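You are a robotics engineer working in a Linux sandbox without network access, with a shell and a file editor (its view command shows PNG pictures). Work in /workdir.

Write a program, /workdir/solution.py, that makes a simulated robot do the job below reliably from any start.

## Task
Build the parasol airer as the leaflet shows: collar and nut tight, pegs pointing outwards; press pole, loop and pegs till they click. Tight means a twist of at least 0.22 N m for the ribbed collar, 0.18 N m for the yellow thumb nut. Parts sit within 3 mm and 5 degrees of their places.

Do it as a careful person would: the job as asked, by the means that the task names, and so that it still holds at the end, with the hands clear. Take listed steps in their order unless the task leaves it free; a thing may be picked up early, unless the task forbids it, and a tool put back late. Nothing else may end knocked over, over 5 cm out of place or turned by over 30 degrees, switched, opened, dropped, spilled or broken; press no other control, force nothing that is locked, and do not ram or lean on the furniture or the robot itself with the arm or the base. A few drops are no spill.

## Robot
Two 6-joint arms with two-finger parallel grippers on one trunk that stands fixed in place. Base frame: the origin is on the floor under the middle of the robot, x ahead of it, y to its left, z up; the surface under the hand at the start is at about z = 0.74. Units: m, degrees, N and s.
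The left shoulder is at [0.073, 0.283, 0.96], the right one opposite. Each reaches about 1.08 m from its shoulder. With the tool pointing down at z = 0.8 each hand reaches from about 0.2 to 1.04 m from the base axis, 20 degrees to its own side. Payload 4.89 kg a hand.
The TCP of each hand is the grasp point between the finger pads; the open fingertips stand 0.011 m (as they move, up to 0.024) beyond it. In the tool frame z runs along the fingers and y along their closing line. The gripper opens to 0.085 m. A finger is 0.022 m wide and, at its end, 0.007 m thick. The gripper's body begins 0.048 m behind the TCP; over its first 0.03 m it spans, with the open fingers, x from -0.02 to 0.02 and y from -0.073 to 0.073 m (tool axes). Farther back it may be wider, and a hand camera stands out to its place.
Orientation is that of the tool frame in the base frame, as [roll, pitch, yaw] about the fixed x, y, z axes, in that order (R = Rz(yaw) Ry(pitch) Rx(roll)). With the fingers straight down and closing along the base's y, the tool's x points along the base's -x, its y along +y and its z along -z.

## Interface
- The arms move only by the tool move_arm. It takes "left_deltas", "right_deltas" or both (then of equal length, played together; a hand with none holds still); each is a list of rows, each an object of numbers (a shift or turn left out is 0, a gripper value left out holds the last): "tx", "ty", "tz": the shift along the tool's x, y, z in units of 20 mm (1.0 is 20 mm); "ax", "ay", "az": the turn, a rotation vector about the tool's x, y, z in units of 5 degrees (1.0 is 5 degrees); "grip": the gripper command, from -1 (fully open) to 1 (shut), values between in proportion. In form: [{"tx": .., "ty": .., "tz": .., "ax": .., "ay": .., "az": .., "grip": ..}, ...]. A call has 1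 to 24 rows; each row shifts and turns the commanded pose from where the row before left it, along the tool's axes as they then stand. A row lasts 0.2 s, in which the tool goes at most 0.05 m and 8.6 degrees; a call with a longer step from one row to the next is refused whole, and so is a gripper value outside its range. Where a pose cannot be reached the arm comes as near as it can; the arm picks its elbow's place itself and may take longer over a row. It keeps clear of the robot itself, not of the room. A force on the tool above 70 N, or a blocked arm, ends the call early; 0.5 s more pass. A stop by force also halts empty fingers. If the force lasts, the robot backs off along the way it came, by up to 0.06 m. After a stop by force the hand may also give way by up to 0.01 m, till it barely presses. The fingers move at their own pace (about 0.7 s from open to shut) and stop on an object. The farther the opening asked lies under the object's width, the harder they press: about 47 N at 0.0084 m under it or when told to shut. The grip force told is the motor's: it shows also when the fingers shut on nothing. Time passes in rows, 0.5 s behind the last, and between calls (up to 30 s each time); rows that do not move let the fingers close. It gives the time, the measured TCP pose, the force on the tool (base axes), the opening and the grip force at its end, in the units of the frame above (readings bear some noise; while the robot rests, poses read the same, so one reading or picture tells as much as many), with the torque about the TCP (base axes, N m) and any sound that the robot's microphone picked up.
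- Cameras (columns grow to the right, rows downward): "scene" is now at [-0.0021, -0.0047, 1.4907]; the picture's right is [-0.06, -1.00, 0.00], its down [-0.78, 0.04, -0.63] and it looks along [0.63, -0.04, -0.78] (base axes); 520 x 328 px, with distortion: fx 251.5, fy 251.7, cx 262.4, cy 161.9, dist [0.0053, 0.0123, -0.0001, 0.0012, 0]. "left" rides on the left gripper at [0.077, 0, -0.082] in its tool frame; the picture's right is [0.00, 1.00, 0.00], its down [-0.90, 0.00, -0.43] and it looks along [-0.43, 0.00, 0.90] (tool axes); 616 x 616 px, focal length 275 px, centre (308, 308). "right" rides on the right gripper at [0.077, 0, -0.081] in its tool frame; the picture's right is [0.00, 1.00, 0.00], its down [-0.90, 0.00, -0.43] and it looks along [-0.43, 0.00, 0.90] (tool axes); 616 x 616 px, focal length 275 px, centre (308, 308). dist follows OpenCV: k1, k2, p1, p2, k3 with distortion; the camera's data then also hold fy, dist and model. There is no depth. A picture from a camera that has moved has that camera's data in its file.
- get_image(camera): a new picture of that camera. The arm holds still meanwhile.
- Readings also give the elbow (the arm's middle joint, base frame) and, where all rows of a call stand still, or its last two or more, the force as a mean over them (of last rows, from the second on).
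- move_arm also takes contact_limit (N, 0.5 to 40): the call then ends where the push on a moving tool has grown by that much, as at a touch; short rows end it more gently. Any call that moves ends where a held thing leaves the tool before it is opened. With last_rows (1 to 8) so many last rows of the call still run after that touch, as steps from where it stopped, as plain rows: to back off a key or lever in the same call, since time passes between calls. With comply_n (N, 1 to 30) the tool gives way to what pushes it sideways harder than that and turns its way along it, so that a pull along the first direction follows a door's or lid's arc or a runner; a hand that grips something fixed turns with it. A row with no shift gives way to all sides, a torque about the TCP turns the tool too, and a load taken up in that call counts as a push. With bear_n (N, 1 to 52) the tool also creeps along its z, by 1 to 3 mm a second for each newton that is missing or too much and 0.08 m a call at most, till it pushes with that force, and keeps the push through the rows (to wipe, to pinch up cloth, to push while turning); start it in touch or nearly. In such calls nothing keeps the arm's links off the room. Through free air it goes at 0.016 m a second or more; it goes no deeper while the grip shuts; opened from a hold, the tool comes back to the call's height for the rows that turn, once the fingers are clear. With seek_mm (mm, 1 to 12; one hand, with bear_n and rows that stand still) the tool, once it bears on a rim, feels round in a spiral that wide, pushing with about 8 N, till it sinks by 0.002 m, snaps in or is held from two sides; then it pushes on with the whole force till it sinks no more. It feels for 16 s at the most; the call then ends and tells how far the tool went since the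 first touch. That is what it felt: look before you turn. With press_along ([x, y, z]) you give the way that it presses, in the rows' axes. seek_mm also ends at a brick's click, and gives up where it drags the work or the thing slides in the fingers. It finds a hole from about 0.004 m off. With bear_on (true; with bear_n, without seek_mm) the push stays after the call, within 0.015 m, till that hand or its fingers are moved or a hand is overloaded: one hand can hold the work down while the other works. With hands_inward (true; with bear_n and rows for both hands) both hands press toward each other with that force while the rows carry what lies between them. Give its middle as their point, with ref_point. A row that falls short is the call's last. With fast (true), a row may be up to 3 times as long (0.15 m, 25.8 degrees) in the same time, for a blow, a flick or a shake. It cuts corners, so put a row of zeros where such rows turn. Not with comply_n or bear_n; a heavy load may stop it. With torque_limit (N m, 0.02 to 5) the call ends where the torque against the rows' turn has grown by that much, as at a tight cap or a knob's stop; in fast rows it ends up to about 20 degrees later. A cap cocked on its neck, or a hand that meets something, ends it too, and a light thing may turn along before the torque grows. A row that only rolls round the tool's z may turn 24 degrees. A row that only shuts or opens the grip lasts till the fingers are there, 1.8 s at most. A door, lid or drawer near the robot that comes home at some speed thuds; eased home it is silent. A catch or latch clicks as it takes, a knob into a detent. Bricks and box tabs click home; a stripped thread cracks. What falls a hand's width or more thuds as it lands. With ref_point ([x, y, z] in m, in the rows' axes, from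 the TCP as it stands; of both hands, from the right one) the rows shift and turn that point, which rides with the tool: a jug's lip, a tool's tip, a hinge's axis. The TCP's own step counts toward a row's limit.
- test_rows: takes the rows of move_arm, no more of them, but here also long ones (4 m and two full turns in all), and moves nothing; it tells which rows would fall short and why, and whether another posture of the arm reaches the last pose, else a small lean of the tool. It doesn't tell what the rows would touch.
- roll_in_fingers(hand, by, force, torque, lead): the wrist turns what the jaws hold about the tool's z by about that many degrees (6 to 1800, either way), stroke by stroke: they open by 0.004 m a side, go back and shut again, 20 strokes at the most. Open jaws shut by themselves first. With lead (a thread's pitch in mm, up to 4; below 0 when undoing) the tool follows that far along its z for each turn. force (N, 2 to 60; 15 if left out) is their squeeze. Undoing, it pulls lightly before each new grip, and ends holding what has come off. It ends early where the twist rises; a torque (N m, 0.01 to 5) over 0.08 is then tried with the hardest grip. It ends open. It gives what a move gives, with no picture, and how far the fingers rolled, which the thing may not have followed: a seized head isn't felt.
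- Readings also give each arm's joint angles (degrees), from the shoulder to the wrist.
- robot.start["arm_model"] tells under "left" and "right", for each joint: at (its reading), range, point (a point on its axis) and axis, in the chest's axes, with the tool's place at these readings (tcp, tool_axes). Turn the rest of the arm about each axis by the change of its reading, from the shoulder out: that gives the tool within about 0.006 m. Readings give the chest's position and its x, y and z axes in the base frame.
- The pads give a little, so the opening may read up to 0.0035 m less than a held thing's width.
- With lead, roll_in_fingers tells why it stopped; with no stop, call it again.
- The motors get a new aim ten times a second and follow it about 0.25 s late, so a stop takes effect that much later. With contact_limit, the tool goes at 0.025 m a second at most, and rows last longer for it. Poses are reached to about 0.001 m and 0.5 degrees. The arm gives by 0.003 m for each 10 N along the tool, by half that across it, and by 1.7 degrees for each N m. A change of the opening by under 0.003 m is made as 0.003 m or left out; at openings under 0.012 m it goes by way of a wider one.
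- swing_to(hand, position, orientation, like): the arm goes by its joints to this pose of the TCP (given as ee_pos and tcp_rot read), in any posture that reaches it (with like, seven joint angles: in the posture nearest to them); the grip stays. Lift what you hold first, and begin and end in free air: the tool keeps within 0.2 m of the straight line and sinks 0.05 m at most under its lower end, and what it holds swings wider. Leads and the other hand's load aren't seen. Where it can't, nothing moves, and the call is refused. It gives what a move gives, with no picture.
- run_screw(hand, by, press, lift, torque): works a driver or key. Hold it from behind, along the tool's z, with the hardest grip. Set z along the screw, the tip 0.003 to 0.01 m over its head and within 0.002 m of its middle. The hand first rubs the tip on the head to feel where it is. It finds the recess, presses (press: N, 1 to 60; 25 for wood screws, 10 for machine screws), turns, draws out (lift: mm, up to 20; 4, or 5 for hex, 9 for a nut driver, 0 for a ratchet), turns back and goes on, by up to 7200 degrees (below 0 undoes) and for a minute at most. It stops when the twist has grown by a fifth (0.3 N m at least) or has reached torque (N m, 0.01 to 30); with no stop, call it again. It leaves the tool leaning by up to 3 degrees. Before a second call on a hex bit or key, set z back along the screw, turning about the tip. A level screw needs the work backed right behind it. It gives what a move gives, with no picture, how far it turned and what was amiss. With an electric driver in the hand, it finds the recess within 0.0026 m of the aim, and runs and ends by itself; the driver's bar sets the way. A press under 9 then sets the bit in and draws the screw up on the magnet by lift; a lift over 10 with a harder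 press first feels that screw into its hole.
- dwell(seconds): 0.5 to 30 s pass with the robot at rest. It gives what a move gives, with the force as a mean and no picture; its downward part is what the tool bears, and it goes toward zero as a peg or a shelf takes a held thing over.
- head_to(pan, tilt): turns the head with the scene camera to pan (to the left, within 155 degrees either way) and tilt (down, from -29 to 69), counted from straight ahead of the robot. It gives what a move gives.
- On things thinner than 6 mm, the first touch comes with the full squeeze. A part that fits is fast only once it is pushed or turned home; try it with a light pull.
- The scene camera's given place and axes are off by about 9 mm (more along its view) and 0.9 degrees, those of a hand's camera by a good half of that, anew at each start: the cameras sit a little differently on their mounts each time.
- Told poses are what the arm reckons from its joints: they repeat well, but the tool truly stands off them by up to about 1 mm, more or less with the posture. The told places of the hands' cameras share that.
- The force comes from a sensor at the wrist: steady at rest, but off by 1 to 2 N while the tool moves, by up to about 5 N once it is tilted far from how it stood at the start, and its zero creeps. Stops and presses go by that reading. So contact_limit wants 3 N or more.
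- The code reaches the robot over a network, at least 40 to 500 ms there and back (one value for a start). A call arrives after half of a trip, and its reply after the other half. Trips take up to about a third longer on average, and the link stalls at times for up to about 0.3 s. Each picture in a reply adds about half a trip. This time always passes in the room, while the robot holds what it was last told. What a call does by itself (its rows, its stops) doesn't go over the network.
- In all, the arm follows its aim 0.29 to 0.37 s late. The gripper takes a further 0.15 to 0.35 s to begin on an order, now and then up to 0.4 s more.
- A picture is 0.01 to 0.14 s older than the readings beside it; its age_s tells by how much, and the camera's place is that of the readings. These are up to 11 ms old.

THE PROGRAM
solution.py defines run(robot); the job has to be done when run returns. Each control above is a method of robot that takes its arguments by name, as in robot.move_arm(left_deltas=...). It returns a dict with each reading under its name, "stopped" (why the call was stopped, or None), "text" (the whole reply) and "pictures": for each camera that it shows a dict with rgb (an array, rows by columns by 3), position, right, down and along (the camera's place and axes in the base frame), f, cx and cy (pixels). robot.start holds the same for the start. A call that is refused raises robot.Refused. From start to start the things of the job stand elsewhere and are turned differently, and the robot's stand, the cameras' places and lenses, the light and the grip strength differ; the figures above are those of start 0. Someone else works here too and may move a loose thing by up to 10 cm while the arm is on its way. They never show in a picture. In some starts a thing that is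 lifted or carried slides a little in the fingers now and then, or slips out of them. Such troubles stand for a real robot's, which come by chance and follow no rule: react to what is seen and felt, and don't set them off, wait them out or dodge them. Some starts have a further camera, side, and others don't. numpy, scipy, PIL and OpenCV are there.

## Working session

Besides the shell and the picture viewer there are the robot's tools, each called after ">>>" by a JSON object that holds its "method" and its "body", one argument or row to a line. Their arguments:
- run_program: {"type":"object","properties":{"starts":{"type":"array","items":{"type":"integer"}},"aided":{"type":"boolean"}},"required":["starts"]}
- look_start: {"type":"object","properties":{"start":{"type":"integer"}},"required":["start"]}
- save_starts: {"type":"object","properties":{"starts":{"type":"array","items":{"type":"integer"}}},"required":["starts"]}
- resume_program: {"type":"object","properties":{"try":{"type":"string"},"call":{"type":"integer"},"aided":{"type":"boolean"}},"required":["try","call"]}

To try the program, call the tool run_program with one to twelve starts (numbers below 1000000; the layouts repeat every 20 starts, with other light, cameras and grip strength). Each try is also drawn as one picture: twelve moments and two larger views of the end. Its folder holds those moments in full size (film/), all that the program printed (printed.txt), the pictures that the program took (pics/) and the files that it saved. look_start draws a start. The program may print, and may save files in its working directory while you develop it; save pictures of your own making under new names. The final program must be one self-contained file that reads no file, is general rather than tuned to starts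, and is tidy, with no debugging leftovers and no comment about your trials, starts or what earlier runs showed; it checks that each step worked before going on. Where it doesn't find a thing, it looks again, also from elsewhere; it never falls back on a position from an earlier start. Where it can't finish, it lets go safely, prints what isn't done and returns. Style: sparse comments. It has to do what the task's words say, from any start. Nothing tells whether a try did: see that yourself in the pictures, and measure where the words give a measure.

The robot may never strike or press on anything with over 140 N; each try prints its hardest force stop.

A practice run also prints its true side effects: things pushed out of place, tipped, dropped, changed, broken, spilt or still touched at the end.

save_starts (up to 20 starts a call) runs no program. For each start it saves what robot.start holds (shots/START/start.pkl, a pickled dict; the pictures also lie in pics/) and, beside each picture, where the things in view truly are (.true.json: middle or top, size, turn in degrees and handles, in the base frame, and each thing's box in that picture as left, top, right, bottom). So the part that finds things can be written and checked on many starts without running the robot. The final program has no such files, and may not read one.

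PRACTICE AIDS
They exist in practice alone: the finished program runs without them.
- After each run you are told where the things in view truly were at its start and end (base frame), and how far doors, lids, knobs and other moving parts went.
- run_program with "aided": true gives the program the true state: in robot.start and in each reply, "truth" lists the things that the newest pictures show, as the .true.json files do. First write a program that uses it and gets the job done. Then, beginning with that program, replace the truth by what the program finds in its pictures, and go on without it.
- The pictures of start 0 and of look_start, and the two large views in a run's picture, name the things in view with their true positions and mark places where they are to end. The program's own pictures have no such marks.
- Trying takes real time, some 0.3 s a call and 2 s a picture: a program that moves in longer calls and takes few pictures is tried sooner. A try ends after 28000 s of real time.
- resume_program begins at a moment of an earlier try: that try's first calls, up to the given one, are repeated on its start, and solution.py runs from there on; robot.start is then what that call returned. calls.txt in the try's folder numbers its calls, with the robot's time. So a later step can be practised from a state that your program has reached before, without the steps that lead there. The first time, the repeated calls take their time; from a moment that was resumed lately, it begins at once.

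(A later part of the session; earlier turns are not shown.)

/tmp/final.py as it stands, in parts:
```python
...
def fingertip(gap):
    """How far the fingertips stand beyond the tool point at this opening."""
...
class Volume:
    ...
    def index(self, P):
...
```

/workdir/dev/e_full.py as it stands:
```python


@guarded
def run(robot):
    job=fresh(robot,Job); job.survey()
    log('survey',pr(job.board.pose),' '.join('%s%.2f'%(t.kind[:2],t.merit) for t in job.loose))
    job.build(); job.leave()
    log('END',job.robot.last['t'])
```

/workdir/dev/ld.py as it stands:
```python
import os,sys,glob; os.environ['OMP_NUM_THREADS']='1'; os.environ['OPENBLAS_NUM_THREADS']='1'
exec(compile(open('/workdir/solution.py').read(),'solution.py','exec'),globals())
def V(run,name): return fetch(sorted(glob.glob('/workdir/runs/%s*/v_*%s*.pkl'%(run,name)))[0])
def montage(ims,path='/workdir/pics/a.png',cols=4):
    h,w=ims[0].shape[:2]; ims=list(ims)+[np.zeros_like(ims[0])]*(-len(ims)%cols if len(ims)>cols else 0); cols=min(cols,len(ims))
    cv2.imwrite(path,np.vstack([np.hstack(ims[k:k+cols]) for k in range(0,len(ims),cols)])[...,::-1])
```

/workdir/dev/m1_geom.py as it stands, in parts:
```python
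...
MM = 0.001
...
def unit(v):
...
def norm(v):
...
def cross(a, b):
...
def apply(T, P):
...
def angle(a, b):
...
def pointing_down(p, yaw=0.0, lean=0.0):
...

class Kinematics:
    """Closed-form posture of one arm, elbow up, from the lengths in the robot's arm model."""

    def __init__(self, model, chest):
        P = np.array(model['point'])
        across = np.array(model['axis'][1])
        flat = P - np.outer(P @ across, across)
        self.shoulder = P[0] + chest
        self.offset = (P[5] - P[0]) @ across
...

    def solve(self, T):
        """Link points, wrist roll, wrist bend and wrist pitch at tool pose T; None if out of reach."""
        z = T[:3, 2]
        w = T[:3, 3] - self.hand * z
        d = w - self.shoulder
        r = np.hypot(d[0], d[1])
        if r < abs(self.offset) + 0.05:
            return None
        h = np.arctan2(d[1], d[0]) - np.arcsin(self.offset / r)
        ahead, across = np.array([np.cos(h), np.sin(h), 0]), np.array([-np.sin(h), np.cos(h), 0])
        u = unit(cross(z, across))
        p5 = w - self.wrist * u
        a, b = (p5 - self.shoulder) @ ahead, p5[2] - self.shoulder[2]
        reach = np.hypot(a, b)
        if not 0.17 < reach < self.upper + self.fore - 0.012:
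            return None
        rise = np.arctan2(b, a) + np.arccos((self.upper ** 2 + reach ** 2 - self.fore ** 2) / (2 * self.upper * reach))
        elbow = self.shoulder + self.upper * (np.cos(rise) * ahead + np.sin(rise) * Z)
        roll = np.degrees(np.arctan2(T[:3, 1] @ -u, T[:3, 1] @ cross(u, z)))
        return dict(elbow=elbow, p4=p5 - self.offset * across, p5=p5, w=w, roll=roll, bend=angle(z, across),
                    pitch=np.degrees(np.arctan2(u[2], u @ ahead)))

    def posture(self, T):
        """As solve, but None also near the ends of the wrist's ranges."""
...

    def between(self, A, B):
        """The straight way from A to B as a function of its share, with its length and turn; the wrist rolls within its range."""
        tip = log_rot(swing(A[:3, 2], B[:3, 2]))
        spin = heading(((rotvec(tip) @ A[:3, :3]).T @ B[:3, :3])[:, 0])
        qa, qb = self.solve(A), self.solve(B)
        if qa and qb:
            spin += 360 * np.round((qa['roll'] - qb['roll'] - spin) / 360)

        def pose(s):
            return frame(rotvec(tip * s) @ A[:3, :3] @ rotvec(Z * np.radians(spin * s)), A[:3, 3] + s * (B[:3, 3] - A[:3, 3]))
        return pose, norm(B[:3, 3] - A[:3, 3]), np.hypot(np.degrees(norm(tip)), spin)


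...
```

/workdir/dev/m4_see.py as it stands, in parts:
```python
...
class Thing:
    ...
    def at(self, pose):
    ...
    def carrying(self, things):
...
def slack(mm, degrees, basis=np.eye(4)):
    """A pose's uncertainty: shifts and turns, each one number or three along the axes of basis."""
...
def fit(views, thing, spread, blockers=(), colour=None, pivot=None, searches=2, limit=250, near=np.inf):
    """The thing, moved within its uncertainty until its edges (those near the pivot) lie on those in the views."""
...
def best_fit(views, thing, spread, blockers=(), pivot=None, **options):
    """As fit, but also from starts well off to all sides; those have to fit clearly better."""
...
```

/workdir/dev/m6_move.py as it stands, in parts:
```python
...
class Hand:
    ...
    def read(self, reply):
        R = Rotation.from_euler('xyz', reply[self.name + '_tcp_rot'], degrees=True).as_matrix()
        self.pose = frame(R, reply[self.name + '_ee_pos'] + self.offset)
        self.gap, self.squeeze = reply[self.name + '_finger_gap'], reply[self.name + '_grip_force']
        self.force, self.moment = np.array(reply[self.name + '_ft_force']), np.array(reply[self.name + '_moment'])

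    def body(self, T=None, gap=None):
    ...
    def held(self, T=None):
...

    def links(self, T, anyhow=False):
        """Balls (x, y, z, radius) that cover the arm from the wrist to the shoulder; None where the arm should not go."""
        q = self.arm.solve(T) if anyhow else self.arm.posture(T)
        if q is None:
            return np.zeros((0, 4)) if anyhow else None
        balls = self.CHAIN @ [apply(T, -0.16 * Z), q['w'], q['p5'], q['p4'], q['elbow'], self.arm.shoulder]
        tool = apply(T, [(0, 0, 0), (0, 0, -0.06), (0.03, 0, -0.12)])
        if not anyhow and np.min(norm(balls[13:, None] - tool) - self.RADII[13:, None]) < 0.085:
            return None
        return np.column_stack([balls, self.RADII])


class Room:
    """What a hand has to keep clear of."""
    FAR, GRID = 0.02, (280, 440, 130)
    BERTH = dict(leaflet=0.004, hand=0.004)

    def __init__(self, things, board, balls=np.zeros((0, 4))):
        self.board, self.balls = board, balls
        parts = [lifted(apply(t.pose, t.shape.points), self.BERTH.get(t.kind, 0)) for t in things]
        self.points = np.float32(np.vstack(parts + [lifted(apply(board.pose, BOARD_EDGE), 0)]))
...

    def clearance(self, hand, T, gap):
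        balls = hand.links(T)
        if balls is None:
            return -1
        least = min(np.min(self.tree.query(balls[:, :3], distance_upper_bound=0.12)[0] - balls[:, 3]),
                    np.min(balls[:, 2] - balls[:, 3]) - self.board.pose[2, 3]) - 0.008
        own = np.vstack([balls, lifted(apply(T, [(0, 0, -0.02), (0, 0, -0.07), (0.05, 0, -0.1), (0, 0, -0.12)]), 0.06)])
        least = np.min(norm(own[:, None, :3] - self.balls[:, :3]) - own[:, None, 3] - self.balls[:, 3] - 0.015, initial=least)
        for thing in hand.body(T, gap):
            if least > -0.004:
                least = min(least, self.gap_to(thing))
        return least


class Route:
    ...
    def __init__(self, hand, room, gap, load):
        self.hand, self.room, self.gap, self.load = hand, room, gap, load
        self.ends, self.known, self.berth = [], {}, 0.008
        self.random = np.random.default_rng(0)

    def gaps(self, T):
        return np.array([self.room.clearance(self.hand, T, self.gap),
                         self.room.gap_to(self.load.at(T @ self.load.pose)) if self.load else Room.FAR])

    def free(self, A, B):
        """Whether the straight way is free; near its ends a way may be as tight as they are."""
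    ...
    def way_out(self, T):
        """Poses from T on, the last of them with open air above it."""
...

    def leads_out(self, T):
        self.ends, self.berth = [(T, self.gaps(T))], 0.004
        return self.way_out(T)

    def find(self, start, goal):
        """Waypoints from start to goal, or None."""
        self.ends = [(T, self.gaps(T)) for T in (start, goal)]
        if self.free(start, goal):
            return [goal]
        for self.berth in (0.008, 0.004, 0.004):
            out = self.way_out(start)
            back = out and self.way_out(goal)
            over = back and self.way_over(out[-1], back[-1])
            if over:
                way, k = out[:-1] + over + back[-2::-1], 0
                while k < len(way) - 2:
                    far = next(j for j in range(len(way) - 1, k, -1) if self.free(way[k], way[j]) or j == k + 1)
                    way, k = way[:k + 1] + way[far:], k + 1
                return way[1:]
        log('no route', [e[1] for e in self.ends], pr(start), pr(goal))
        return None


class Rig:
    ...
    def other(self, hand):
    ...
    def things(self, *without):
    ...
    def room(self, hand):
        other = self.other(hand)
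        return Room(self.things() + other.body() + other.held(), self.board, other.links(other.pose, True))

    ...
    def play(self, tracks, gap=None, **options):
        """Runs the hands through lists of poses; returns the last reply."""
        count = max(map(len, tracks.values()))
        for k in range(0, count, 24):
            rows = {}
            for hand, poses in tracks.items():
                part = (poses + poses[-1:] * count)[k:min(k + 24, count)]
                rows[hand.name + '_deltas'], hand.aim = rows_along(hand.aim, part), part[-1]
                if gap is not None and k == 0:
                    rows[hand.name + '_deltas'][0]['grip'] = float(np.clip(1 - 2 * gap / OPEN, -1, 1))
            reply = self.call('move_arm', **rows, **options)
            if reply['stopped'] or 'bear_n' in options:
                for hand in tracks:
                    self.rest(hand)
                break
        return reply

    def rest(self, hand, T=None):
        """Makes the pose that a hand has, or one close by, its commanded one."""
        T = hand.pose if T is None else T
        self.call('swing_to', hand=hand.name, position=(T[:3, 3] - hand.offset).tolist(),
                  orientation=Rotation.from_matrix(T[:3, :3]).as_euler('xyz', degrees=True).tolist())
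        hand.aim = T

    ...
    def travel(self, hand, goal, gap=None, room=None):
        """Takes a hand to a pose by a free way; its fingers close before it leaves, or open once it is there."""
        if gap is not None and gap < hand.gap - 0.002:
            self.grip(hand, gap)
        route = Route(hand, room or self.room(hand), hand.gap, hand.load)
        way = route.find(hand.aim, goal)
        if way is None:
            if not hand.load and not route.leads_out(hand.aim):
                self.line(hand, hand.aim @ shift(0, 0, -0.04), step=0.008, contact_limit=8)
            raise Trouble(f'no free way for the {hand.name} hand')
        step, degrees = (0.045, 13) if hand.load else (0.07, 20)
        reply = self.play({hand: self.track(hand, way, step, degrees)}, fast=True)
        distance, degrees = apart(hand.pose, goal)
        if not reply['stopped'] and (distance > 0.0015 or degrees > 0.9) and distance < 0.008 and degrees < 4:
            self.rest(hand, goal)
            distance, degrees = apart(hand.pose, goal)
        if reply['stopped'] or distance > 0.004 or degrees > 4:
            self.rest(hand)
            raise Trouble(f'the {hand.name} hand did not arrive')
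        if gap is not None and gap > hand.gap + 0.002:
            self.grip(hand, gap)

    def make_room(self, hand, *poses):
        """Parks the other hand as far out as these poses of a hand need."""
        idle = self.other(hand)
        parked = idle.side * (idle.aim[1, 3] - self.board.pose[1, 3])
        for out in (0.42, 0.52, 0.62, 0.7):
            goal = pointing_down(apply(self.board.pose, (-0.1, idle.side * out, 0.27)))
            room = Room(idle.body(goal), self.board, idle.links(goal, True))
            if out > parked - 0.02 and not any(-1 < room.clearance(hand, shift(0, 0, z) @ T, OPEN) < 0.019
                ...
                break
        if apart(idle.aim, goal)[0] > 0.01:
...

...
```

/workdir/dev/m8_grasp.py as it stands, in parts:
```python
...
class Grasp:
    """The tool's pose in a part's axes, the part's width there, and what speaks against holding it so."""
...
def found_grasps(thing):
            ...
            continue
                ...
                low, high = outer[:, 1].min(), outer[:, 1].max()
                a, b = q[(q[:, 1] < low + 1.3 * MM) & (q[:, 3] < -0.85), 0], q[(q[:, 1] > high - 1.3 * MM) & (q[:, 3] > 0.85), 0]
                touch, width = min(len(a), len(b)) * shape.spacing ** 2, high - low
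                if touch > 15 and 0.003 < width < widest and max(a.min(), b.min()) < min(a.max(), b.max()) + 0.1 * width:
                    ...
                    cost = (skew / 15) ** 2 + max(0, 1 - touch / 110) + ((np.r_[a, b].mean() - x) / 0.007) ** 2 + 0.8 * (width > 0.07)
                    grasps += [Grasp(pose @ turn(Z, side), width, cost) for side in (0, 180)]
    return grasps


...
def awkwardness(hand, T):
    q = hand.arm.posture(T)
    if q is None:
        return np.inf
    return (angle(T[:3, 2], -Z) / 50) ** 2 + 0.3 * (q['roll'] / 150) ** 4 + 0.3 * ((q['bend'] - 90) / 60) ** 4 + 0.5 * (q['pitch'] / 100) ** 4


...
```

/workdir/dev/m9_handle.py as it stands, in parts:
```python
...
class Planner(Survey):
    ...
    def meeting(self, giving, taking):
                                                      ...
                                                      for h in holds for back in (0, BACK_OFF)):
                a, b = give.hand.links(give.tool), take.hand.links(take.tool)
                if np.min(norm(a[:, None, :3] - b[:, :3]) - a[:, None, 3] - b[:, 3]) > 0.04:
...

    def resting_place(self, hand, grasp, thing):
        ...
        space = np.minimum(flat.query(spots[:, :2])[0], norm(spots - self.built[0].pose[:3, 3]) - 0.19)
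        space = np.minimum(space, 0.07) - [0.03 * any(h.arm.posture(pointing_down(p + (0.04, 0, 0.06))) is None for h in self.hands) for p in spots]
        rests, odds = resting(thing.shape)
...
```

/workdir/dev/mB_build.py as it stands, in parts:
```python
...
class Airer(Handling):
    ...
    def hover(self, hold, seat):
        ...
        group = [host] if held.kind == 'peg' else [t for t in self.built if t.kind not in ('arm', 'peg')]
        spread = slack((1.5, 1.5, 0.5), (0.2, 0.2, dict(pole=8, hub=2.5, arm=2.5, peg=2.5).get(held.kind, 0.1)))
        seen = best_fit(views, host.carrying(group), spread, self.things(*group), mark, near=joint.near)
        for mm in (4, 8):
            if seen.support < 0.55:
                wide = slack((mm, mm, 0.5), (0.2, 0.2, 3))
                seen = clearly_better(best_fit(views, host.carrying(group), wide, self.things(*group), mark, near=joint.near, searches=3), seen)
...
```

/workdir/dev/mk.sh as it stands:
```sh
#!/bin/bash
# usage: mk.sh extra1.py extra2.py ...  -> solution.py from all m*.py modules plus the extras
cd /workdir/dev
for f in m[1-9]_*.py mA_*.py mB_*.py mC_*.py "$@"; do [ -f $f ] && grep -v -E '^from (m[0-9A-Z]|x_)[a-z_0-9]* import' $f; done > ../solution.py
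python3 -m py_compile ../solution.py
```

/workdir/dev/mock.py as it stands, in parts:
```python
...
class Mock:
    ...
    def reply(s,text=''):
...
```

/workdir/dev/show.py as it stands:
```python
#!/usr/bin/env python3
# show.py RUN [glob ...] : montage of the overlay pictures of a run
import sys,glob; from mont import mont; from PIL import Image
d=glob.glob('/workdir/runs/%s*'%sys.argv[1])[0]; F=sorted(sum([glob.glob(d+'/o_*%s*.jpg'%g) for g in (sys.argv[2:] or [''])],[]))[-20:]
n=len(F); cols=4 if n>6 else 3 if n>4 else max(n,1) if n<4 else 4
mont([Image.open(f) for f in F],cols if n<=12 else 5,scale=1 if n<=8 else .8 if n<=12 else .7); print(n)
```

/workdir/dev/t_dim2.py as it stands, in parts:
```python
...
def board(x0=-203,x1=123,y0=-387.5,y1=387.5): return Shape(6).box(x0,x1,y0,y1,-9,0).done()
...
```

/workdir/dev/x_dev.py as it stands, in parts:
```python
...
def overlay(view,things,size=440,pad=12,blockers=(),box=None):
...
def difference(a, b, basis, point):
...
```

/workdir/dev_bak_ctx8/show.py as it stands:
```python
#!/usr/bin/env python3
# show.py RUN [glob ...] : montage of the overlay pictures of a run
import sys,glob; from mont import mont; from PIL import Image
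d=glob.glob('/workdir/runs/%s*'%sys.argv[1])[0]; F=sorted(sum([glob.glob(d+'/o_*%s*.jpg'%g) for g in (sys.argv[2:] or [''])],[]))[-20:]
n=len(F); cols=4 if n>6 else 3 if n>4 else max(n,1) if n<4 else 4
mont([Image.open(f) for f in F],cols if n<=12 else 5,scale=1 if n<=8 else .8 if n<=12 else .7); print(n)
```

```bash
cd /workdir/dev; cp -r /workdir/dev /workdir/dev_bak_ctx9; python3 - <<'E'
import re
def sub(f,a,b,n=1):
    s=open(f).read(); assert s.count(a)>=1,(f,a); assert n!=1 or s.count(a)==1,(f,a,s.count(a)); open(f,'w').write(s.replace(a,b))
s=open('m1_geom.py').read()
i,j=s.index('    def solve(self, T):'),s.index('    def between(self, A, B):')
s=s[:i]+'''    def solve(self, T):
        """Link points and wrist angles at tool pose T, and the leeway: by how many degrees the joints stay within their ranges."""
        z = T[:3, 2]
        w = T[:3, 3] - self.hand * z
        d = w - self.shoulder
        r = max(np.hypot(d[0], d[1]), abs(self.offset))
        h = np.arctan2(d[1], d[0]) - np.arcsin(self.offset / r)
        ahead, across = np.array([np.cos(h), np.sin(h), 0]), np.array([-np.sin(h), np.cos(h), 0])
        u = unit(cross(z, across))
        p5 = w - self.wrist * u
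        a, b = (p5 - self.shoulder) @ ahead, p5[2] - self.shoulder[2]
        reach = np.hypot(a, b)
        flex = np.arccos(np.clip((reach ** 2 - self.upper ** 2 - self.fore ** 2) / (2 * self.upper * self.fore), -1, 1))
        rise = np.arctan2(b, a) + np.arctan2(self.fore * np.sin(flex), self.upper + self.fore * np.cos(flex))
        elbow = self.shoulder + self.upper * (np.cos(rise) * ahead + np.sin(rise) * Z)
        roll = np.degrees(np.arctan2(T[:3, 1] @ -u, T[:3, 1] @ cross(u, z)))
        bend, pitch = angle(z, across), np.degrees(np.arctan2(u[2], u @ ahead))
        spare = min(self.upper + self.fore - reach, reach - 0.155, r - abs(self.offset) - 0.035)
        leeway = min(175 - abs(roll), 77 - abs(bend - 90), 122 - abs(pitch), 180 - np.degrees(flex - rise) - pitch, 600 * spare)
        return dict(elbow=elbow, p4=p5 - self.offset * across, p5=p5, w=w, roll=roll, bend=bend, pitch=pitch, leeway=leeway)

'''+s[j:]
s=s.replace('''        qa, qb = self.solve(A), self.solve(B)
        if qa and qb:
            spin += 360 * np.round((qa['roll'] - qb['roll'] - spin) / 360)
''','''        spin += 360 * np.round((self.solve(A)['roll'] - self.solve(B)['roll'] - spin) / 360)
''')
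s=s.replace('''class Kinematics:''','''LEEWAY = 7


class Kinematics:''')
open('m1_geom.py','w').write(s)

s=open('m6_move.py').read()
i,j=s.index('    def links(self, T, anyhow=False):'),s.index('class Room:')
s=s[:i]+'''    def links(self, T):
        """Balls (x, y, z, radius) that cover the arm from the wrist to the shoulder, and the arm's leeway."""
        q = self.arm.solve(T)
        balls = self.CHAIN @ [apply(T, -0.16 * Z), q['w'], q['p5'], q['p4'], q['elbow'], self.arm.shoulder]
        tool = apply(T, [(0, 0, 0), (0, 0, -0.06), (0.03, 0, -0.12)])
        folded = np.min(norm(balls[13:, None] - tool) - self.RADII[13:, None])
        return np.column_stack([balls, self.RADII]), min(q['leeway'], 470 * (folded - 0.07))


'''+s[j:]
open('m6_move.py','w').write(s)
f='m6_move.py'
sub(f,'''    def clearance(self, hand, T, gap):
        balls = hand.links(T)
        if balls is None:
            return -1
''','''    def clearance(self, hand, T, gap, least_leeway=LEEWAY):
        balls, leeway = hand.links(T)
        if leeway < least_leeway:
            return -1
''')
sub(f,"self.ends, self.known, self.berth = [], {}, 0.008","self.ends, self.known, self.berth, self.leeway = [], {}, 0.008, LEEWAY")
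sub(f,"self.room.clearance(self.hand, T, self.gap),","self.room.clearance(self.hand, T, self.gap, self.leeway),")
sub(f,'''    def leads_out(self, T):
        self.ends, self.berth = [(T, self.gaps(T))], 0.004
        return self.way_out(T)
''','''    def set_ends(self, *poses):
        self.leeway = min(LEEWAY, *(self.hand.links(T)[1] - 1 for T in poses))
        self.ends = [(T, self.gaps(T)) for T in poses]

    def leads_out(self, T):
        self.set_ends(T)
        self.berth = 0.004
        return self.way_out(T)
''')
sub(f,'''        self.ends = [(T, self.gaps(T)) for T in (start, goal)]
        if self.free(start, goal):''','''        if self.hand.links(goal)[1] < 1.5:
            return None
        self.set_ends(start, goal)
        if self.free(start, goal):''')
sub(f,"other.links(other.pose, True))","other.links(other.pose)[0])")
sub(f,"idle.links(goal, True))","idle.links(goal)[0])")
sub(f,"        self.gap, self.squeeze = reply[self.name + '_finger_gap'], reply[self.name + '_grip_force']\n","        self.gap, self.squeeze = reply[self.name + '_finger_gap'], reply[self.name + '_grip_force']\n        self.joints = list(map(float, reply[self.name + '_joint angles']))\n")
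sub(f,"position=(T[:3, 3] - hand.offset).tolist(),\n","position=(T[:3, 3] - hand.offset).tolist(), like=hand.joints,\n")
sub(f,"if reply['stopped'] or 'bear_n' in options:","if reply['stopped'] or 'bear_n' in options or 'out of reach' in reply['text']:")
sub(f,"if not hand.load and not route.leads_out(hand.aim):","if not hand.load and hand.aim[2, 3] < self.board.pose[2, 3] + 0.3 and not route.leads_out(hand.aim):")
f='m8_grasp.py'
sub(f,'''    q = hand.arm.posture(T)
    if q is None:
        return np.inf
    return (angle(T[:3, 2], -Z) / 50) ** 2 + 0.3 * (q['roll'] / 150) ** 4 + 0.3 * ((q['bend'] - 90) / 60) ** 4 + 0.5 * (q['pitch'] / 100) ** 4
''','''    q = hand.arm.solve(T)
    if q['leeway'] < LEEWAY:
        return np.inf
    wrist = 0.3 * (q['roll'] / 150) ** 4 + 0.3 * ((q['bend'] - 90) / 60) ** 4 + 0.5 * (q['pitch'] / 100) ** 4
    return (angle(T[:3, 2], -Z) / 50) ** 2 + wrist + max(0, 1 - q['leeway'] / 20)
''')
sub(f,'''                a, b = q[(q[:, 1] < low + 1.3 * MM) & (q[:, 3] < -0.85), 0], q[(q[:, 1] > high - 1.3 * MM) & (q[:, 3] > 0.85), 0]
''','''                sides = (q[:, 1] < low + 1.3 * MM) & (q[:, 3] < -0.85), (q[:, 1] > high - 1.3 * MM) & (q[:, 3] > 0.85)
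                a, b = (q[side, 0] for side in sides)
''')
sub(f,'''                    grasps += [Grasp(pose''','''                    if thing.kind == 'loop':  # fingertips ride over round wire unless they reach well past its middle
                        cost += max(0, 4.4 - min(tip - q[side, 2].mean() for side in sides) / MM) / 1.5
                    grasps += [Grasp(pose''')
f='m9_handle.py'
sub(f,"a, b = give.hand.links(give.tool), take.hand.links(take.tool)","a, b = (h.hand.links(h.tool)[0] for h in holds)")
sub(f,"any(h.arm.posture(pointing_down(p + (0.04, 0, 0.06))) is None for h in self.hands)","any(awkwardness(h, pointing_down(p + (0.04, 0, 0.06))) == np.inf for h in self.hands)")
f='mB_build.py'
sub(f,'''        spread = slack((1.5, 1.5, 0.5), (0.2, 0.2, dict(pole=8, hub=2.5, arm=2.5, peg=2.5).get(held.kind, 0.1)))
        seen = best_fit(views, host.carrying(group), spread, self.things(*group), mark, near=joint.near)
''','''        turns = 0.2, 0.2, dict(pole=8, hub=2.5, arm=2.5, peg=2.5).get(held.kind, 0.1)
        seen = best_fit(views, host.carrying(group), slack((1.5, 1.5, 0.5), turns), self.things(*group), mark, near=joint.near)
''')
sub(f,"wide = slack((mm, mm, 0.5), (0.2, 0.2, 3))","wide = slack((mm, mm, 0.5), turns)")
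E
grep -n "posture\|links(" m*.py | grep -v "^m1_geom.*\"\"\""; cat mock.py | head -60; sed -n 255,287p ../runs/029_start48/log.txt | cut -c1-230
```

```text
m6_move.py:42:    def links(self, T):
m6_move.py:102:        balls, leeway = hand.links(T)
m6_move.py:182:        self.leeway = min(LEEWAY, *(self.hand.links(T)[1] - 1 for T in poses))
m6_move.py:192:        if self.hand.links(goal)[1] < 1.5:
m6_move.py:229:        return Room(self.things() + other.body() + other.held(), self.board, other.links(other.pose)[0])
m6_move.py:313:            room = Room(idle.body(goal), self.board, idle.links(goal)[0])
m9_handle.py:84:                a, b = (h.hand.links(h.tool)[0] for h in holds)
"""python3 mock.py CHECKPOINT : runs ../solution.py against a kinematic stand-in (fits return their prior)"""
import os,sys; os.environ['OMP_NUM_THREADS']='1'; os.environ['OPENBLAS_NUM_THREADS']='1'
G={'__name__':'sol'}; exec(compile(open('/workdir/solution.py').read(),'solution.py','exec'),G); globals().update({k:v for k,v in G.items() if k!='__name__'})
class Mock:
    class Refused(Exception): pass
    def __init__(s,job):
        s.job=job; s.T={h.name:shift(-h.offset)@h.pose for h in job.hands}; s.gap={h.name:h.gap for h in job.hands}; s.t=0; s.start=s.reply(); s.rows=0
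    def reply(s,text=''):
        r=dict(t=s.t,stopped=None,text=text)
        for h,T in s.T.items(): r.update({h+'_ee_pos':list(T[:3,3]),h+'_tcp_rot':list(Rotation.from_matrix(T[:3,:3]).as_euler('xyz',degrees=True)),h+'_finger_gap':s.gap[h],h+'_grip_force':30,h+'_ft_force':[0,0,0],h+"_moment":[0,0,0],h+"_joint angles":[0]*7})
        return r
    def move_arm(s,**kw):
        text=''
        for h in s.T:
            rows=kw.get(h+'_deltas',[]); assert len(rows)<=24; k=3 if kw.get('fast') else 1
            if kw.get('contact_limit')==7 and 24>len(rows)>3: rows=rows[:-2]
            if kw.get('contact_limit')==35 and rows: rows=[dict(tz=34/20)]*1+[{}]*3
            for r in rows:
                d=np.array([r.get(k,0) for k in('tx','ty','tz')])*.02; a=np.array([r.get(k,0) for k in('ax','ay','az')])*5
                assert norm(d)<=.05*k and (norm(a)<=8.6*k or (norm(a[:2])<1e-6 and abs(a[2])<=24)),(d,a)
                s.T[h]=s.T[h]@frame(rotvec(np.radians(a)),d); s.t+=.2
                if 'grip' in r: s.gap[h]=(1-r['grip'])/2*.085
        s.t+=.8
        rows=kw.get('left_deltas',kw.get('right_deltas'))
        r=s.reply('heard: snap' if len(rows)==2 and len(kw)==1 else '')
        if kw.get('contact_limit') in(7,35) and 24>len(rows)>3: r['stopped']='touch'
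        return r
    def roll_in_fingers(s,**kw): s.t+=120; return s.reply('fingers rolled: 2200.0 | stopped')
    def dwell(s,**kw): return s.reply()
    def swing_to(s,**kw): return s.reply()
    def get_image(s,camera):
        H=getattr(s.job,camera); C=s.T[camera]@H.told
        return dict(text='',pictures={camera:dict(rgb=np.full((616,616,3),128,np.uint8),f=274.8,cx=308,cy=308,position=C[:3,3],right=C[:3,0],down=C[:3,1],along=C[:3,2])})
def nofit(views,thing,*a,**k):
    t=thing.at(thing.pose); t.support,t.seen=.6,200; return t
def nojudge(views,t,b): t.tint,t.merit=.8,.55; return t
def install(job=None):
    G['fit']=G['best_fit']=nofit; G['Airer'].wring=lambda *a:True; G['judge']=nojudge; G['draw']=lambda *a,**k:None; G['checkpoint']=lambda *a:None
    real=G['Handling'].close_on
    def close_on(self,hold,*a):
        g=self.grip
        self.grip=lambda hand,gap,**k:g(hand,hold.grasp.width)
        try: return real(self,hold,*a)
        finally: del self.grip
    G['Handling'].close_on=close_on; G['Handling'].close_lightly=lambda self,hand,gap:self.grip(hand,gap)
if __name__=='__main__':
    os.chdir('/tmp'); open('log.txt','w').close(); install()
    def restore(robot,path,cls=None):
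        job,n=Unpick(open(path,'rb')).load(); job.__class__=cls; upgrade(job); job.robot=Spy(Mock(job),n); job.robot.job=job; return job
    G['restore']=restore
    t=time.time(); G['run'](None); print('mock ok %.0fs'%(time.time()-t))
#222 t565 n2 bear_n=10 press_along=[-0.14  0.01  0.99] seek_mm=2.5 L p(-5.4 -59.5 213.9) e(2.3 -1.2 -1.9) 0.5 F(-2 0 7) M(0.20 0.11 0.07) g10.0/42 the left tool went since the first touch: [0.002, -0.001, -0.0017]
#223 t566 swing_to position=[ 0.73 -0.05  0.96] orientation=[-179.4   -8.6   87.9] L p(-5.4 -59.4 214.0) e(2.3 -1.1 -1.8) 0.5 F(0 1 0) M(-0.04 0.08 0.02) g10.0/43 
height 15.3 (1.9 -1.4)
#224 t569 n10 bear_n=10 press_along=[-0.15  0.01  0.99] L p(-5.8 -60.7 212.7) e(-0.4 -1.2 -1.2) 0.6 F(-2 -1 9) M(0.33 -0.01 0.04) g10.0/43 
#225 t570 swing_to position=[ 0.73 -0.05  0.96] orientation=[-179.8   -9.    87.9] L p(-5.7 -60.6 212.7) e(-0.3 -1.1 -1.2) 0.6 F(-0 0 0) M(-0.04 -0.04 -0.01) g10.0/42 
height 14.2 (1.7 -2.4)
height 14.2 (1.7 -2.4)
#226 t572 n5  L p(-5.8 -60.4 226.3) e(-0.1 0.2 -0.2) 0.1 F(0 0 -1) M(-0.01 0.03 -0.02) g10.0/43 
#227 t573 n3  L p(-8.5 -92.3 237.3) e(-0.3 0.2 -0.1) 0.4 F(1 1 -0) M(-0.10 0.12 0.00) g10.0/43 
#229 t575 n3  L p(-6.8 -57.7 227.6) e(0.2 -0.2 0.2) 0.3 F(0 0 -0) M(-0.03 0.03 -0.01) g10.0/43 
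held arm (-5.3 -0.2 -0.4) (-0.1 -2.8 0.4) 0.46 58
goal (-0.1 0.2 0.0) (0.0 0.0 0.7) 0.63 320
#231 t578 n3  L p(-6.2 -53.3 222.8) e(-0.0 -0.5 -0.0) 0.2 F(0 -0 0) M(0.00 0.05 0.00) g10.0/43 
#232 t580 n13 contact_limit=7 L p(-6.7 -53.2 213.8) e(-0.5 -0.4 19.0) 0.1 F(1 -0 1) M(0.05 0.09 0.01) g10.0/43 row 8 (left hand): TOUCH
#233 t582 swing_to position=[ 0.73 -0.04  0.96] orientation=[-179.   -10.2   89.2] L p(-6.7 -53.2 213.8) e(-0.5 -0.4 19.0) 0.1 F(1 -0 0) M(0.03 0.07 0.00) g10.0/43 
height 14.0 (-0.6 -0.3)
#234 t583 n3 bear_n=10 press_along=[-0.18  0.02  0.98] L p(-6.9 -53.4 213.4) e(-0.2 -0.2 -0.4) 0.5 F(-0 -1 11) M(0.34 0.02 0.01) g10.0/43 
#235 t584 swing_to position=[ 0.73 -0.04  0.96] orientation=[-179.2  -10.7   89.3] L p(-7.0 -53.4 213.4) e(-0.3 -0.2 -0.4) 0.6 F(1 0 0) M(0.02 0.06 -0.01) g10.0/43 
height 13.9 (-0.8 -0.3)
#236 t602 n2 bear_n=10 press_along=[-0.19  0.01  0.98] seek_mm=4 L p(-2.8 -64.0 208.4) e(4.1 -10.6 -5.0) 0.5 F(-5 2 6) M(0.27 0.20 0.17) g10.0/43 the left tool went since the first touch: [0.0042, -0.0104, -0.0045]
#237 t603 swing_to position=[ 0.73 -0.05  0.96] orientation=[-178.9  -11.1   89.3] L p(-3.0 -63.9 208.2) e(3.9 -10.5 -5.2) 0.4 F(-0 0 -1) M(-0.04 0.02 0.00) g10.0/42 
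height 8.7 (3.0 -10.8)
#238 t606 n10 bear_n=10 press_along=[-0.19  0.02  0.98] L p(-4.3 -64.7 203.8) e(-1.5 -0.7 -4.6) 0.6 F(-4 -0 12) M(0.32 0.07 0.08) g10.0/43 
#239 t607 swing_to position=[ 0.73 -0.06  0.95] orientation=[-179.1  -11.7   89.3] L p(-4.3 -64.7 203.8) e(-1.5 -0.7 -4.6) 0.8 F(-0 0 0) M(0.04 0.03 0.01) g10.0/43 
height 4.8 (1.8 -11.1)
#240 t608 n7 contact_limit=7 L p(-4.7 -64.9 203.6) e(-0.4 -0.2 7.6) 0.4 F(-0 0 0) M(0.06 -0.01 -0.02) g10.0/43 row 5 (left hand): TOUCH
#241 t610 swing_to position=[ 0.73 -0.06  0.95] orientation=[-179.2  -12.1   89.5] L p(-4.6 -64.8 203.7) e(-0.3 -0.1 7.7) 0.4 F(-0 0 0) M(0.01 -0.04 -0.02) g10.0/43 
height 4.8 (1.5 -11.1)
#242 t611 n1  L p(-4.7 -64.8 203.6) e(0.0 0.1 0.0) 0.0 F(0 0 -0) M(0.00 0.01 -0.02) g20.0/0 
#243 t613 n5  L p(-4.2 -75.6 252.2) e(-0.1 -0.3 -0.3) 0.0 F(0 0 -1) M(0.00 0.03 -0.02) g19.6/0 
after arm (-0.1 -1.9 -0.0) (0.4 -0.6 -5.5) 0.17 91
no route [array([-1.  ,  0.02]), array([0.02, 0.02])] (731.0 -66.3 1000.9) (-179.2 -12.1 89.5) (635.6 429.1 1018.4) (180.0 0.0 180.0)
#245 t616 n8 contact_limit=8 L p(-5.8 -80.5 282.1) e(-2.2 3.2 -9.5) 0.4 F(-0 0 -1) M(0.00 -0.01 -0.03) g19.6/0 left hand out of reach, approached as far as the arm can: row 6 (row 6: joint 3 at its end (1 is at the shoulder); shor
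```

```bash
cd /workdir/dev; sed -n 226,256p ../runs/029_start48/log.txt | cut -c1-230; ls ../runs/029_start48/o_2*; python3 show.py 029_start48 '2[0-4]?_'
```

```text
#200 t507 n2  R p(28.6 -28.0 224.5) e(0.3 -0.5 0.0) 0.2 F(-0 0 -1) M(-0.02 -0.01 0.00) g10.0/43 
#201 t511 n13 contact_limit=7 R p(28.6 -27.5 202.7) e(0.3 -0.0 6.2) 0.3 F(-0 0 2) M(-0.03 0.09 0.02) g10.0/43 row 13 (right hand): TOUCH
#202 t512 swing_to position=[ 0.76 -0.02  0.95] orientation=[-179.6    2.1  146.2] R p(28.6 -27.5 202.7) e(0.3 -0.0 6.2) 0.3 F(0 0 1) M(-0.07 0.08 0.02) g10.0/43 
height 1.3 (0.4 0.1)
height 1.3 (0.4 0.1)
#203 t513 n1  R p(28.6 -27.5 202.7) e(0.0 0.0 0.0) 0.0 F(0 0 0) M(-0.09 0.09 0.01) g19.6/0 
#204 t515 n5  R p(27.2 -26.2 253.1) e(-0.1 -0.0 0.4) 0.0 F(0 1 -1) M(-0.13 0.06 -0.01) g19.6/0 
after arm (-0.2 -0.4 -0.0) (-0.1 5.6 -0.0) 0.68 128
== checkpoint 205 call 205
urgent []
plan arm (-15.2 361.2 18.5) (0.2 -0.1 -0.0) left 0.59 w10 o26 (14.8 361.1 41.8) (179.8 0.1 180.0) | left 0.65 w10 o20 (-8.4 -54.6 199.2) (180.0 0.0 86.5)
#206 t519 n9  R p(-100.6 -419.5 269.9) e(-0.2 0.3 -0.1) 0.1 F(0 1 1) M(-0.12 0.06 0.01) g19.6/0 
#207 t521 n6  L p(14.8 359.6 91.6) e(-0.3 -1.3 -0.2) 0.5 F(0 0 0) M(-0.08 0.04 0.00) g26.0/0 
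pre arm (-0.4 0.4 -0.0) (0.0 0.1 0.0) 0.78 136
#209 t526 n12 contact_limit=10 L p(13.7 359.9 41.7) e(-1.1 -1.6 -0.1) 0.4 F(0 0 0) M(-0.07 0.03 0.01) g26.0/0 
#210 t527 n1  L p(13.7 359.8 41.6) e(-1.1 -1.7 -0.2) 0.4 F(0 0 0) M(-0.02 0.06 0.01) g10.0/42 
#211 t530 n7 contact_limit=12 L p(13.6 359.9 73.2) e(-1.2 -1.6 -0.6) 0.4 F(0 1 -1) M(-0.11 0.08 -0.02) g10.0/43 
#212 t536 n22  L p(-12.4 -90.3 238.2) e(-1.8 -0.8 1.0) 0.4 F(0 0 -0) M(-0.03 0.01 -0.01) g10.0/43 
#213 t537 swing_to position=[ 0.72 -0.08  0.99] orientation=[180.    -0.    86.41] L p(-10.6 -89.0 237.2) e(-0.0 0.5 -0.0) 0.4 F(0 0 -0) M(-0.06 0.05 0.00) g10.0/43 
#215 t539 n3  L p(-8.2 -54.4 227.4) e(0.2 0.1 0.2) 0.4 F(1 0 -0) M(-0.01 0.10 0.00) g10.0/42 
held arm (-1.3 -0.7 0.2) (-1.1 -7.3 1.5) 0.46 63
goal (0.1 -2.0 0.1) (0.0 0.0 0.3) 0.66 309
#217 t542 n4  L p(-7.4 -57.6 222.1) e(-0.4 -0.1 -0.3) 0.1 F(0 0 -0) M(-0.03 0.06 0.01) g10.0/43 
#218 t544 n13 contact_limit=7 L p(-7.5 -57.8 217.5) e(-0.5 -0.3 23.1) 0.4 F(0 0 0) M(-0.04 0.00 -0.02) g10.0/43 row 5 (left hand): TOUCH
#219 t545 swing_to position=[ 0.73 -0.05  0.97] orientation=[-179.3   -7.7   88.2] L p(-7.6 -57.8 217.6) e(-0.6 -0.3 23.2) 0.4 F(1 0 0) M(-0.04 0.06 0.00) g10.0/43 
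height 18.4 (-0.5 -0.1)
#220 t546 n3 bear_n=10 press_along=[-0.13  0.01  0.99] L p(-7.7 -58.3 215.8) e(-0.2 -0.5 -1.7) 0.5 F(-1 -1 10) M(0.28 0.05 0.04) g10.0/43 
#221 t547 swing_to position=[ 0.73 -0.05  0.96] orientation=[-179.4   -8.2   88.2] L p(-7.8 -58.4 215.7) e(-0.3 -0.6 -1.8) 0.5 F(0 -0 0) M(0.00 0.02 -0.01) g10.0/43 
height 16.7 (-0.7 -0.5)
#222 t565 n2 bear_n=10 press_along=[-0.14  0.01  0.99] seek_mm=2.5 L p(-5.4 -59.5 213.9) e(2.3 -1.2 -1.9) 0.5 F(-2 0 7) M(0.20 0.11 0.07) g10.0/42 the left tool went since the first touch: [0.002, -0.001, -0.0017]
#223 t566 swing_to position=[ 0.73 -0.05  0.96] orientation=[-179.4   -8.6   87.9] L p(-5.4 -59.4 214.0) e(2.3 -1.1 -1.8) 0.5 F(0 1 0) M(-0.04 0.08 0.02) g10.0/43 
../runs/029_start48/o_205_after_arm.jpg
../runs/029_start48/o_208_pre_arm.jpg
../runs/029_start48/o_216_held_arm.jpg
../runs/029_start48/o_216_hover_arm.jpg
../runs/029_start48/o_230_held_arm.jpg
../runs/029_start48/o_230_hover_arm.jpg
../runs/029_start48/o_244_after_arm.jpg
7
```

View /workdir/pics/a.png

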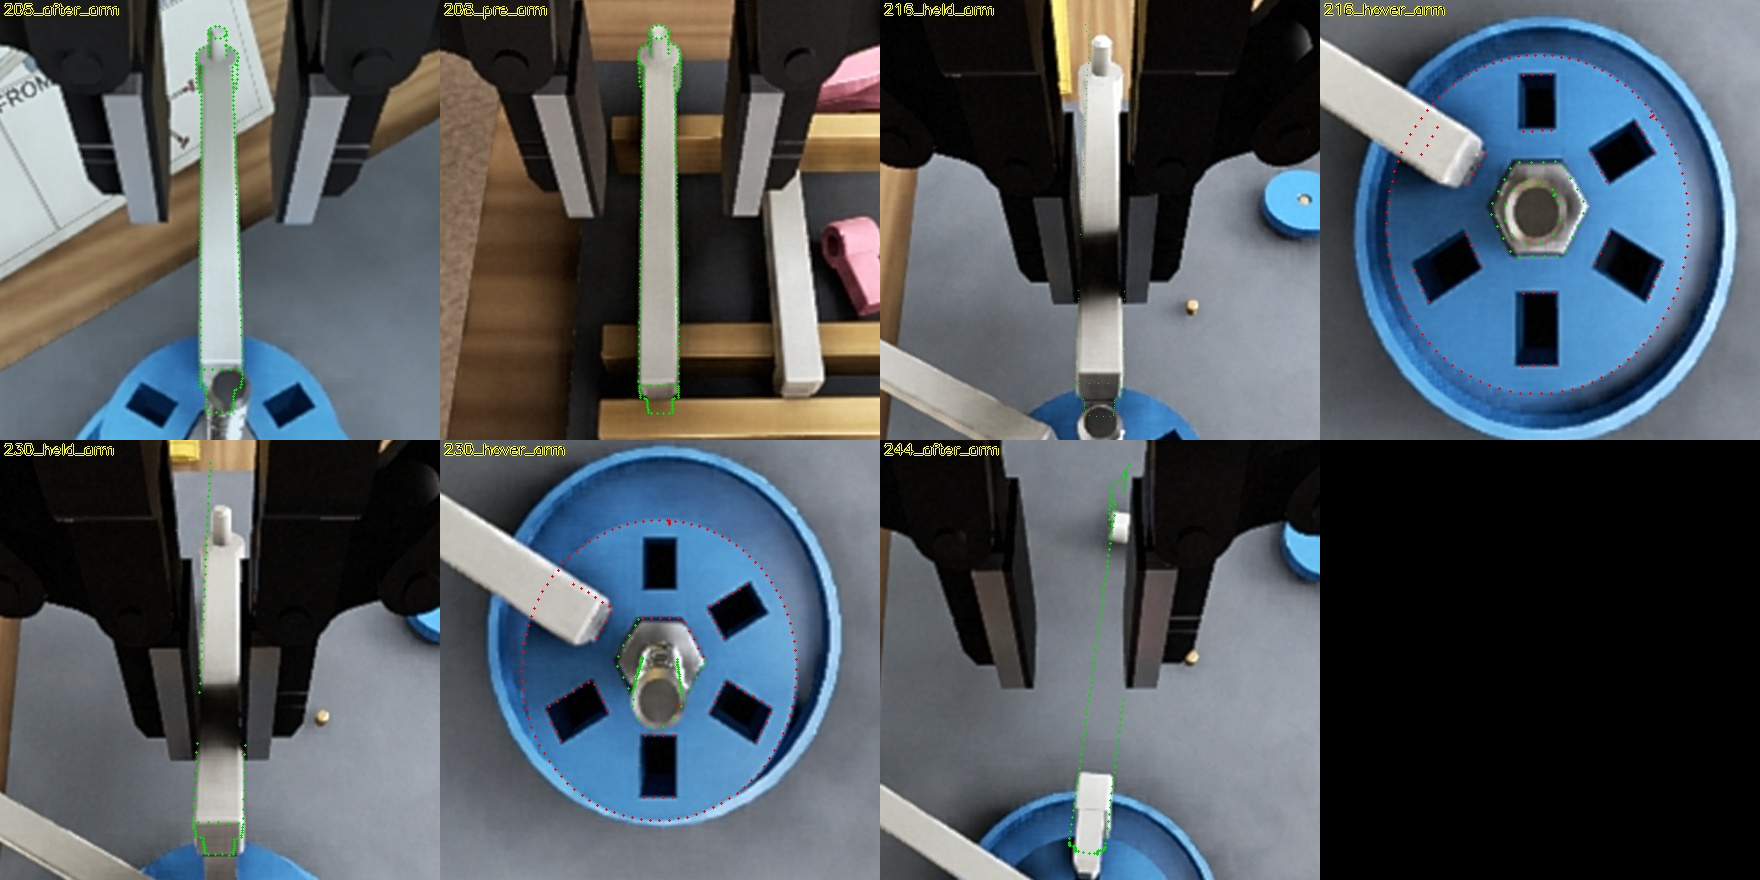

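```bash
cd /workdir/dev; ./mk.sh x_dev.py e_full.py; cat > t_held.py <<'E'
exec(open('ld.py').read())
view,things,world,poses,loads=V('029_start48','216_held_arm')
tool=poses[0]; held=loads[0].at(tool@loads[0].pose); pivot=apply(tool,(fingertip(.01)-.007)*Z)
spread=slack((1.5,.4,1),(1.5,3,1.5),tool)
ims=[overlay(view,[held],size=600,box=(308,280,150))]
for name,f in (('half',fit([view],held,.5*spread,world,pivot=pivot)),('full',fit([view],held,spread,world,pivot=pivot)),('best',best_fit([view],held,spread,world,pivot))):
    print(name,difference(held.pose,f.pose,tool,pivot),f.support,f.seen); ims.append(overlay(view,[f],size=600,box=(308,280,150)))
montage([ims[0],ims[1],ims[3]])
E
python3 t_held.py; grep -h "^held arm" ../runs/02[4-9]*/log.txt | awk '{gsub(/[()]/,""); if (($3>1.2||$3<-1.2)||($7>2.5||$7<-2.5)) print}' ; grep -h "^held arm" ../runs/02[4-9]*/log.txt | wc -l; sed -n 60,119p m4_see.py
```

```text
half (-0.4 -0.2 -0.0) (-0.1 1.0 1.0) 0.3988458468653756 65.38963721558687
full (-2.2 0.5 -0.3) (0.6 -3.6 -1.2) 0.41383914470228567 70.0019586629446
best (-1.3 -0.7 0.2) (-1.1 -7.3 1.5) 0.4561979892726052 62.82305815736141
held arm 2.1 0.1 0.6 0.3 1.6 -0.3 0.72 95
held arm -0.4 -0.5 0.2 -0.4 -6.0 0.8 0.64 57
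held arm -0.2 0.1 -0.1 0.2 -4.4 -0.4 0.68 54
held arm -2.0 0.3 -0.2 0.6 -3.8 -0.5 0.51 59
held arm 0.4 -0.1 0.4 -0.2 -5.7 -0.0 0.59 75
held arm 3.1 -0.1 -0.1 -0.2 -0.7 0.0 0.71 75
held arm 2.2 -0.0 -3.0 -0.1 -0.4 -0.3 0.68 75
held arm -2.2 0.3 2.0 -1.7 -4.2 -0.9 0.80 103
held arm -2.2 0.1 2.6 -0.2 -2.0 -0.5 0.67 120
held arm -0.4 0.1 0.2 0.0 -6.5 -0.3 0.57 52
held arm -1.3 -0.7 0.2 -1.1 -7.3 1.5 0.46 63
held arm -5.3 -0.2 -0.4 -0.1 -2.8 0.4 0.46 58
held arm -0.5 -0.0 0.3 0.0 -3.2 -0.0 0.72 61
held arm 0.5 -0.4 0.5 -2.4 -5.7 0.3 0.71 105
held arm -1.4 -0.1 -0.3 0.4 -4.9 0.3 0.78 41
held arm -1.3 0.0 1.8 0.3 -0.3 -0.1 0.63 84
held arm -1.8 0.0 1.9 0.2 0.8 -0.2 0.70 50
held arm -2.0 0.0 1.7 0.4 -0.8 0.2 0.58 66
held arm -0.4 -0.1 -0.0 -0.5 -3.2 0.6 0.60 52
held arm -1.9 0.4 2.8 -0.1 2.2 0.1 0.76 110
115
        spread, ray = norm(P[seen] - middle).max(), middle - self.eye
        for thing in [*self.blockers, *blockers]:
            to = thing.middle - self.eye
            if norm(to - np.clip(to @ ray / (ray @ ray), 0, 1) * ray) < thing.shape.radius + spread:
                back = inv(thing.pose)
                seen[seen] = ~thing.shape.hides(apply(back, P[seen]), apply(back, self.eye), thing.shape.shrink)
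        return seen

    def covered(self, things, grow=1):
        mask = np.zeros(self.rgb.shape[:2], np.uint8)
        for thing in things:
            for corners in thing.shape.corners:
                P = apply(thing.pose, corners)
                if np.max((P - self.eye) @ self.pose[:3, 2]) > 0.01:
                    cv2.fillConvexPoly(mask, cv2.convexHull(np.int32(np.clip(self.project(P), -9000, 9000) + 0.5)), 1)
        return cv2.dilate(mask, np.ones((2 * grow + 1,) * 2, np.uint8)) > 0

    def onto(self, image, z, x0, y0, size, cell, border=0):
        """The image as it falls on a level plane; rows run along x, columns along y."""
        R = self.pose[:3, :3].T
        K = np.array([[self.f, 0, self.centre[0]], [0, self.f, self.centre[1]], [0, 0, 1]])
        H = K @ np.column_stack([R[:, 1] * cell, R[:, 0] * cell, R @ ([x0, y0, z] - self.eye)])
        return cv2.warpPerspective(image, H, size[::-1], flags=cv2.INTER_LINEAR | cv2.WARP_INVERSE_MAP, borderValue=border)


def sample(image, uv):
    uv = uv.astype(np.float32)
    return cv2.remap(image, uv[..., 0], uv[..., 1], cv2.INTER_LINEAR, borderMode=cv2.BORDER_REPLICATE).astype(np.float32)


# ---------------------------------------------------------------- fitting shapes to edges

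STEP = 0.7


def probe(view, thing, blockers, spread, pivot, limit, near=np.inf):
    """Edge strength across the thing's outline in a view, and how each sample moves with the thing's pose."""
    eye = apply(inv(thing.pose), view.eye)
    P, along, out = thing.shape.contour(eye)
    keep = np.flatnonzero(norm(apply(thing.pose, P) - pivot) < near)
    keep = keep[view.shows(apply(thing.pose, P[keep]), blockers)]
    stride = len(keep) // (2 * limit) + 1
    keep = keep[::stride]
    keep = keep[~thing.shape.hides(P[keep], eye)]
    R = thing.pose[:3, :3].T
    P, along, out = apply(thing.pose, P[keep]), along[keep] @ R, out[keep] @ R
    uv = view.project(P)
    d = view.project(P + 1e-4 * along) - uv
    depth = (P - view.eye) @ view.pose[:3, 2]
    weight = np.minimum(norm(d) * depth / (1e-4 * view.f), 1) * np.where(norm(out) > 0, 1, 0.4) * stride
    d = unit(d)
    n = d @ [[0, 1], [-1, 0]]
    n *= np.where(np.sum((view.project(P + 1e-4 * out) - uv) * n, 1) < 0, -1, 1)[:, None]
    G = np.column_stack([n * view.f, -np.sum(n * (uv - view.centre), 1)]) @ view.pose[:3, :3].T / depth[:, None]
    J = np.column_stack([G, np.cross(P - pivot, G)]) @ spread
    return view, uv, n, d, J, weight, norm(out) > 0


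def edge_peaks(probed, half, colour):
    view, uv, n, d, _, _, outline = probed
```

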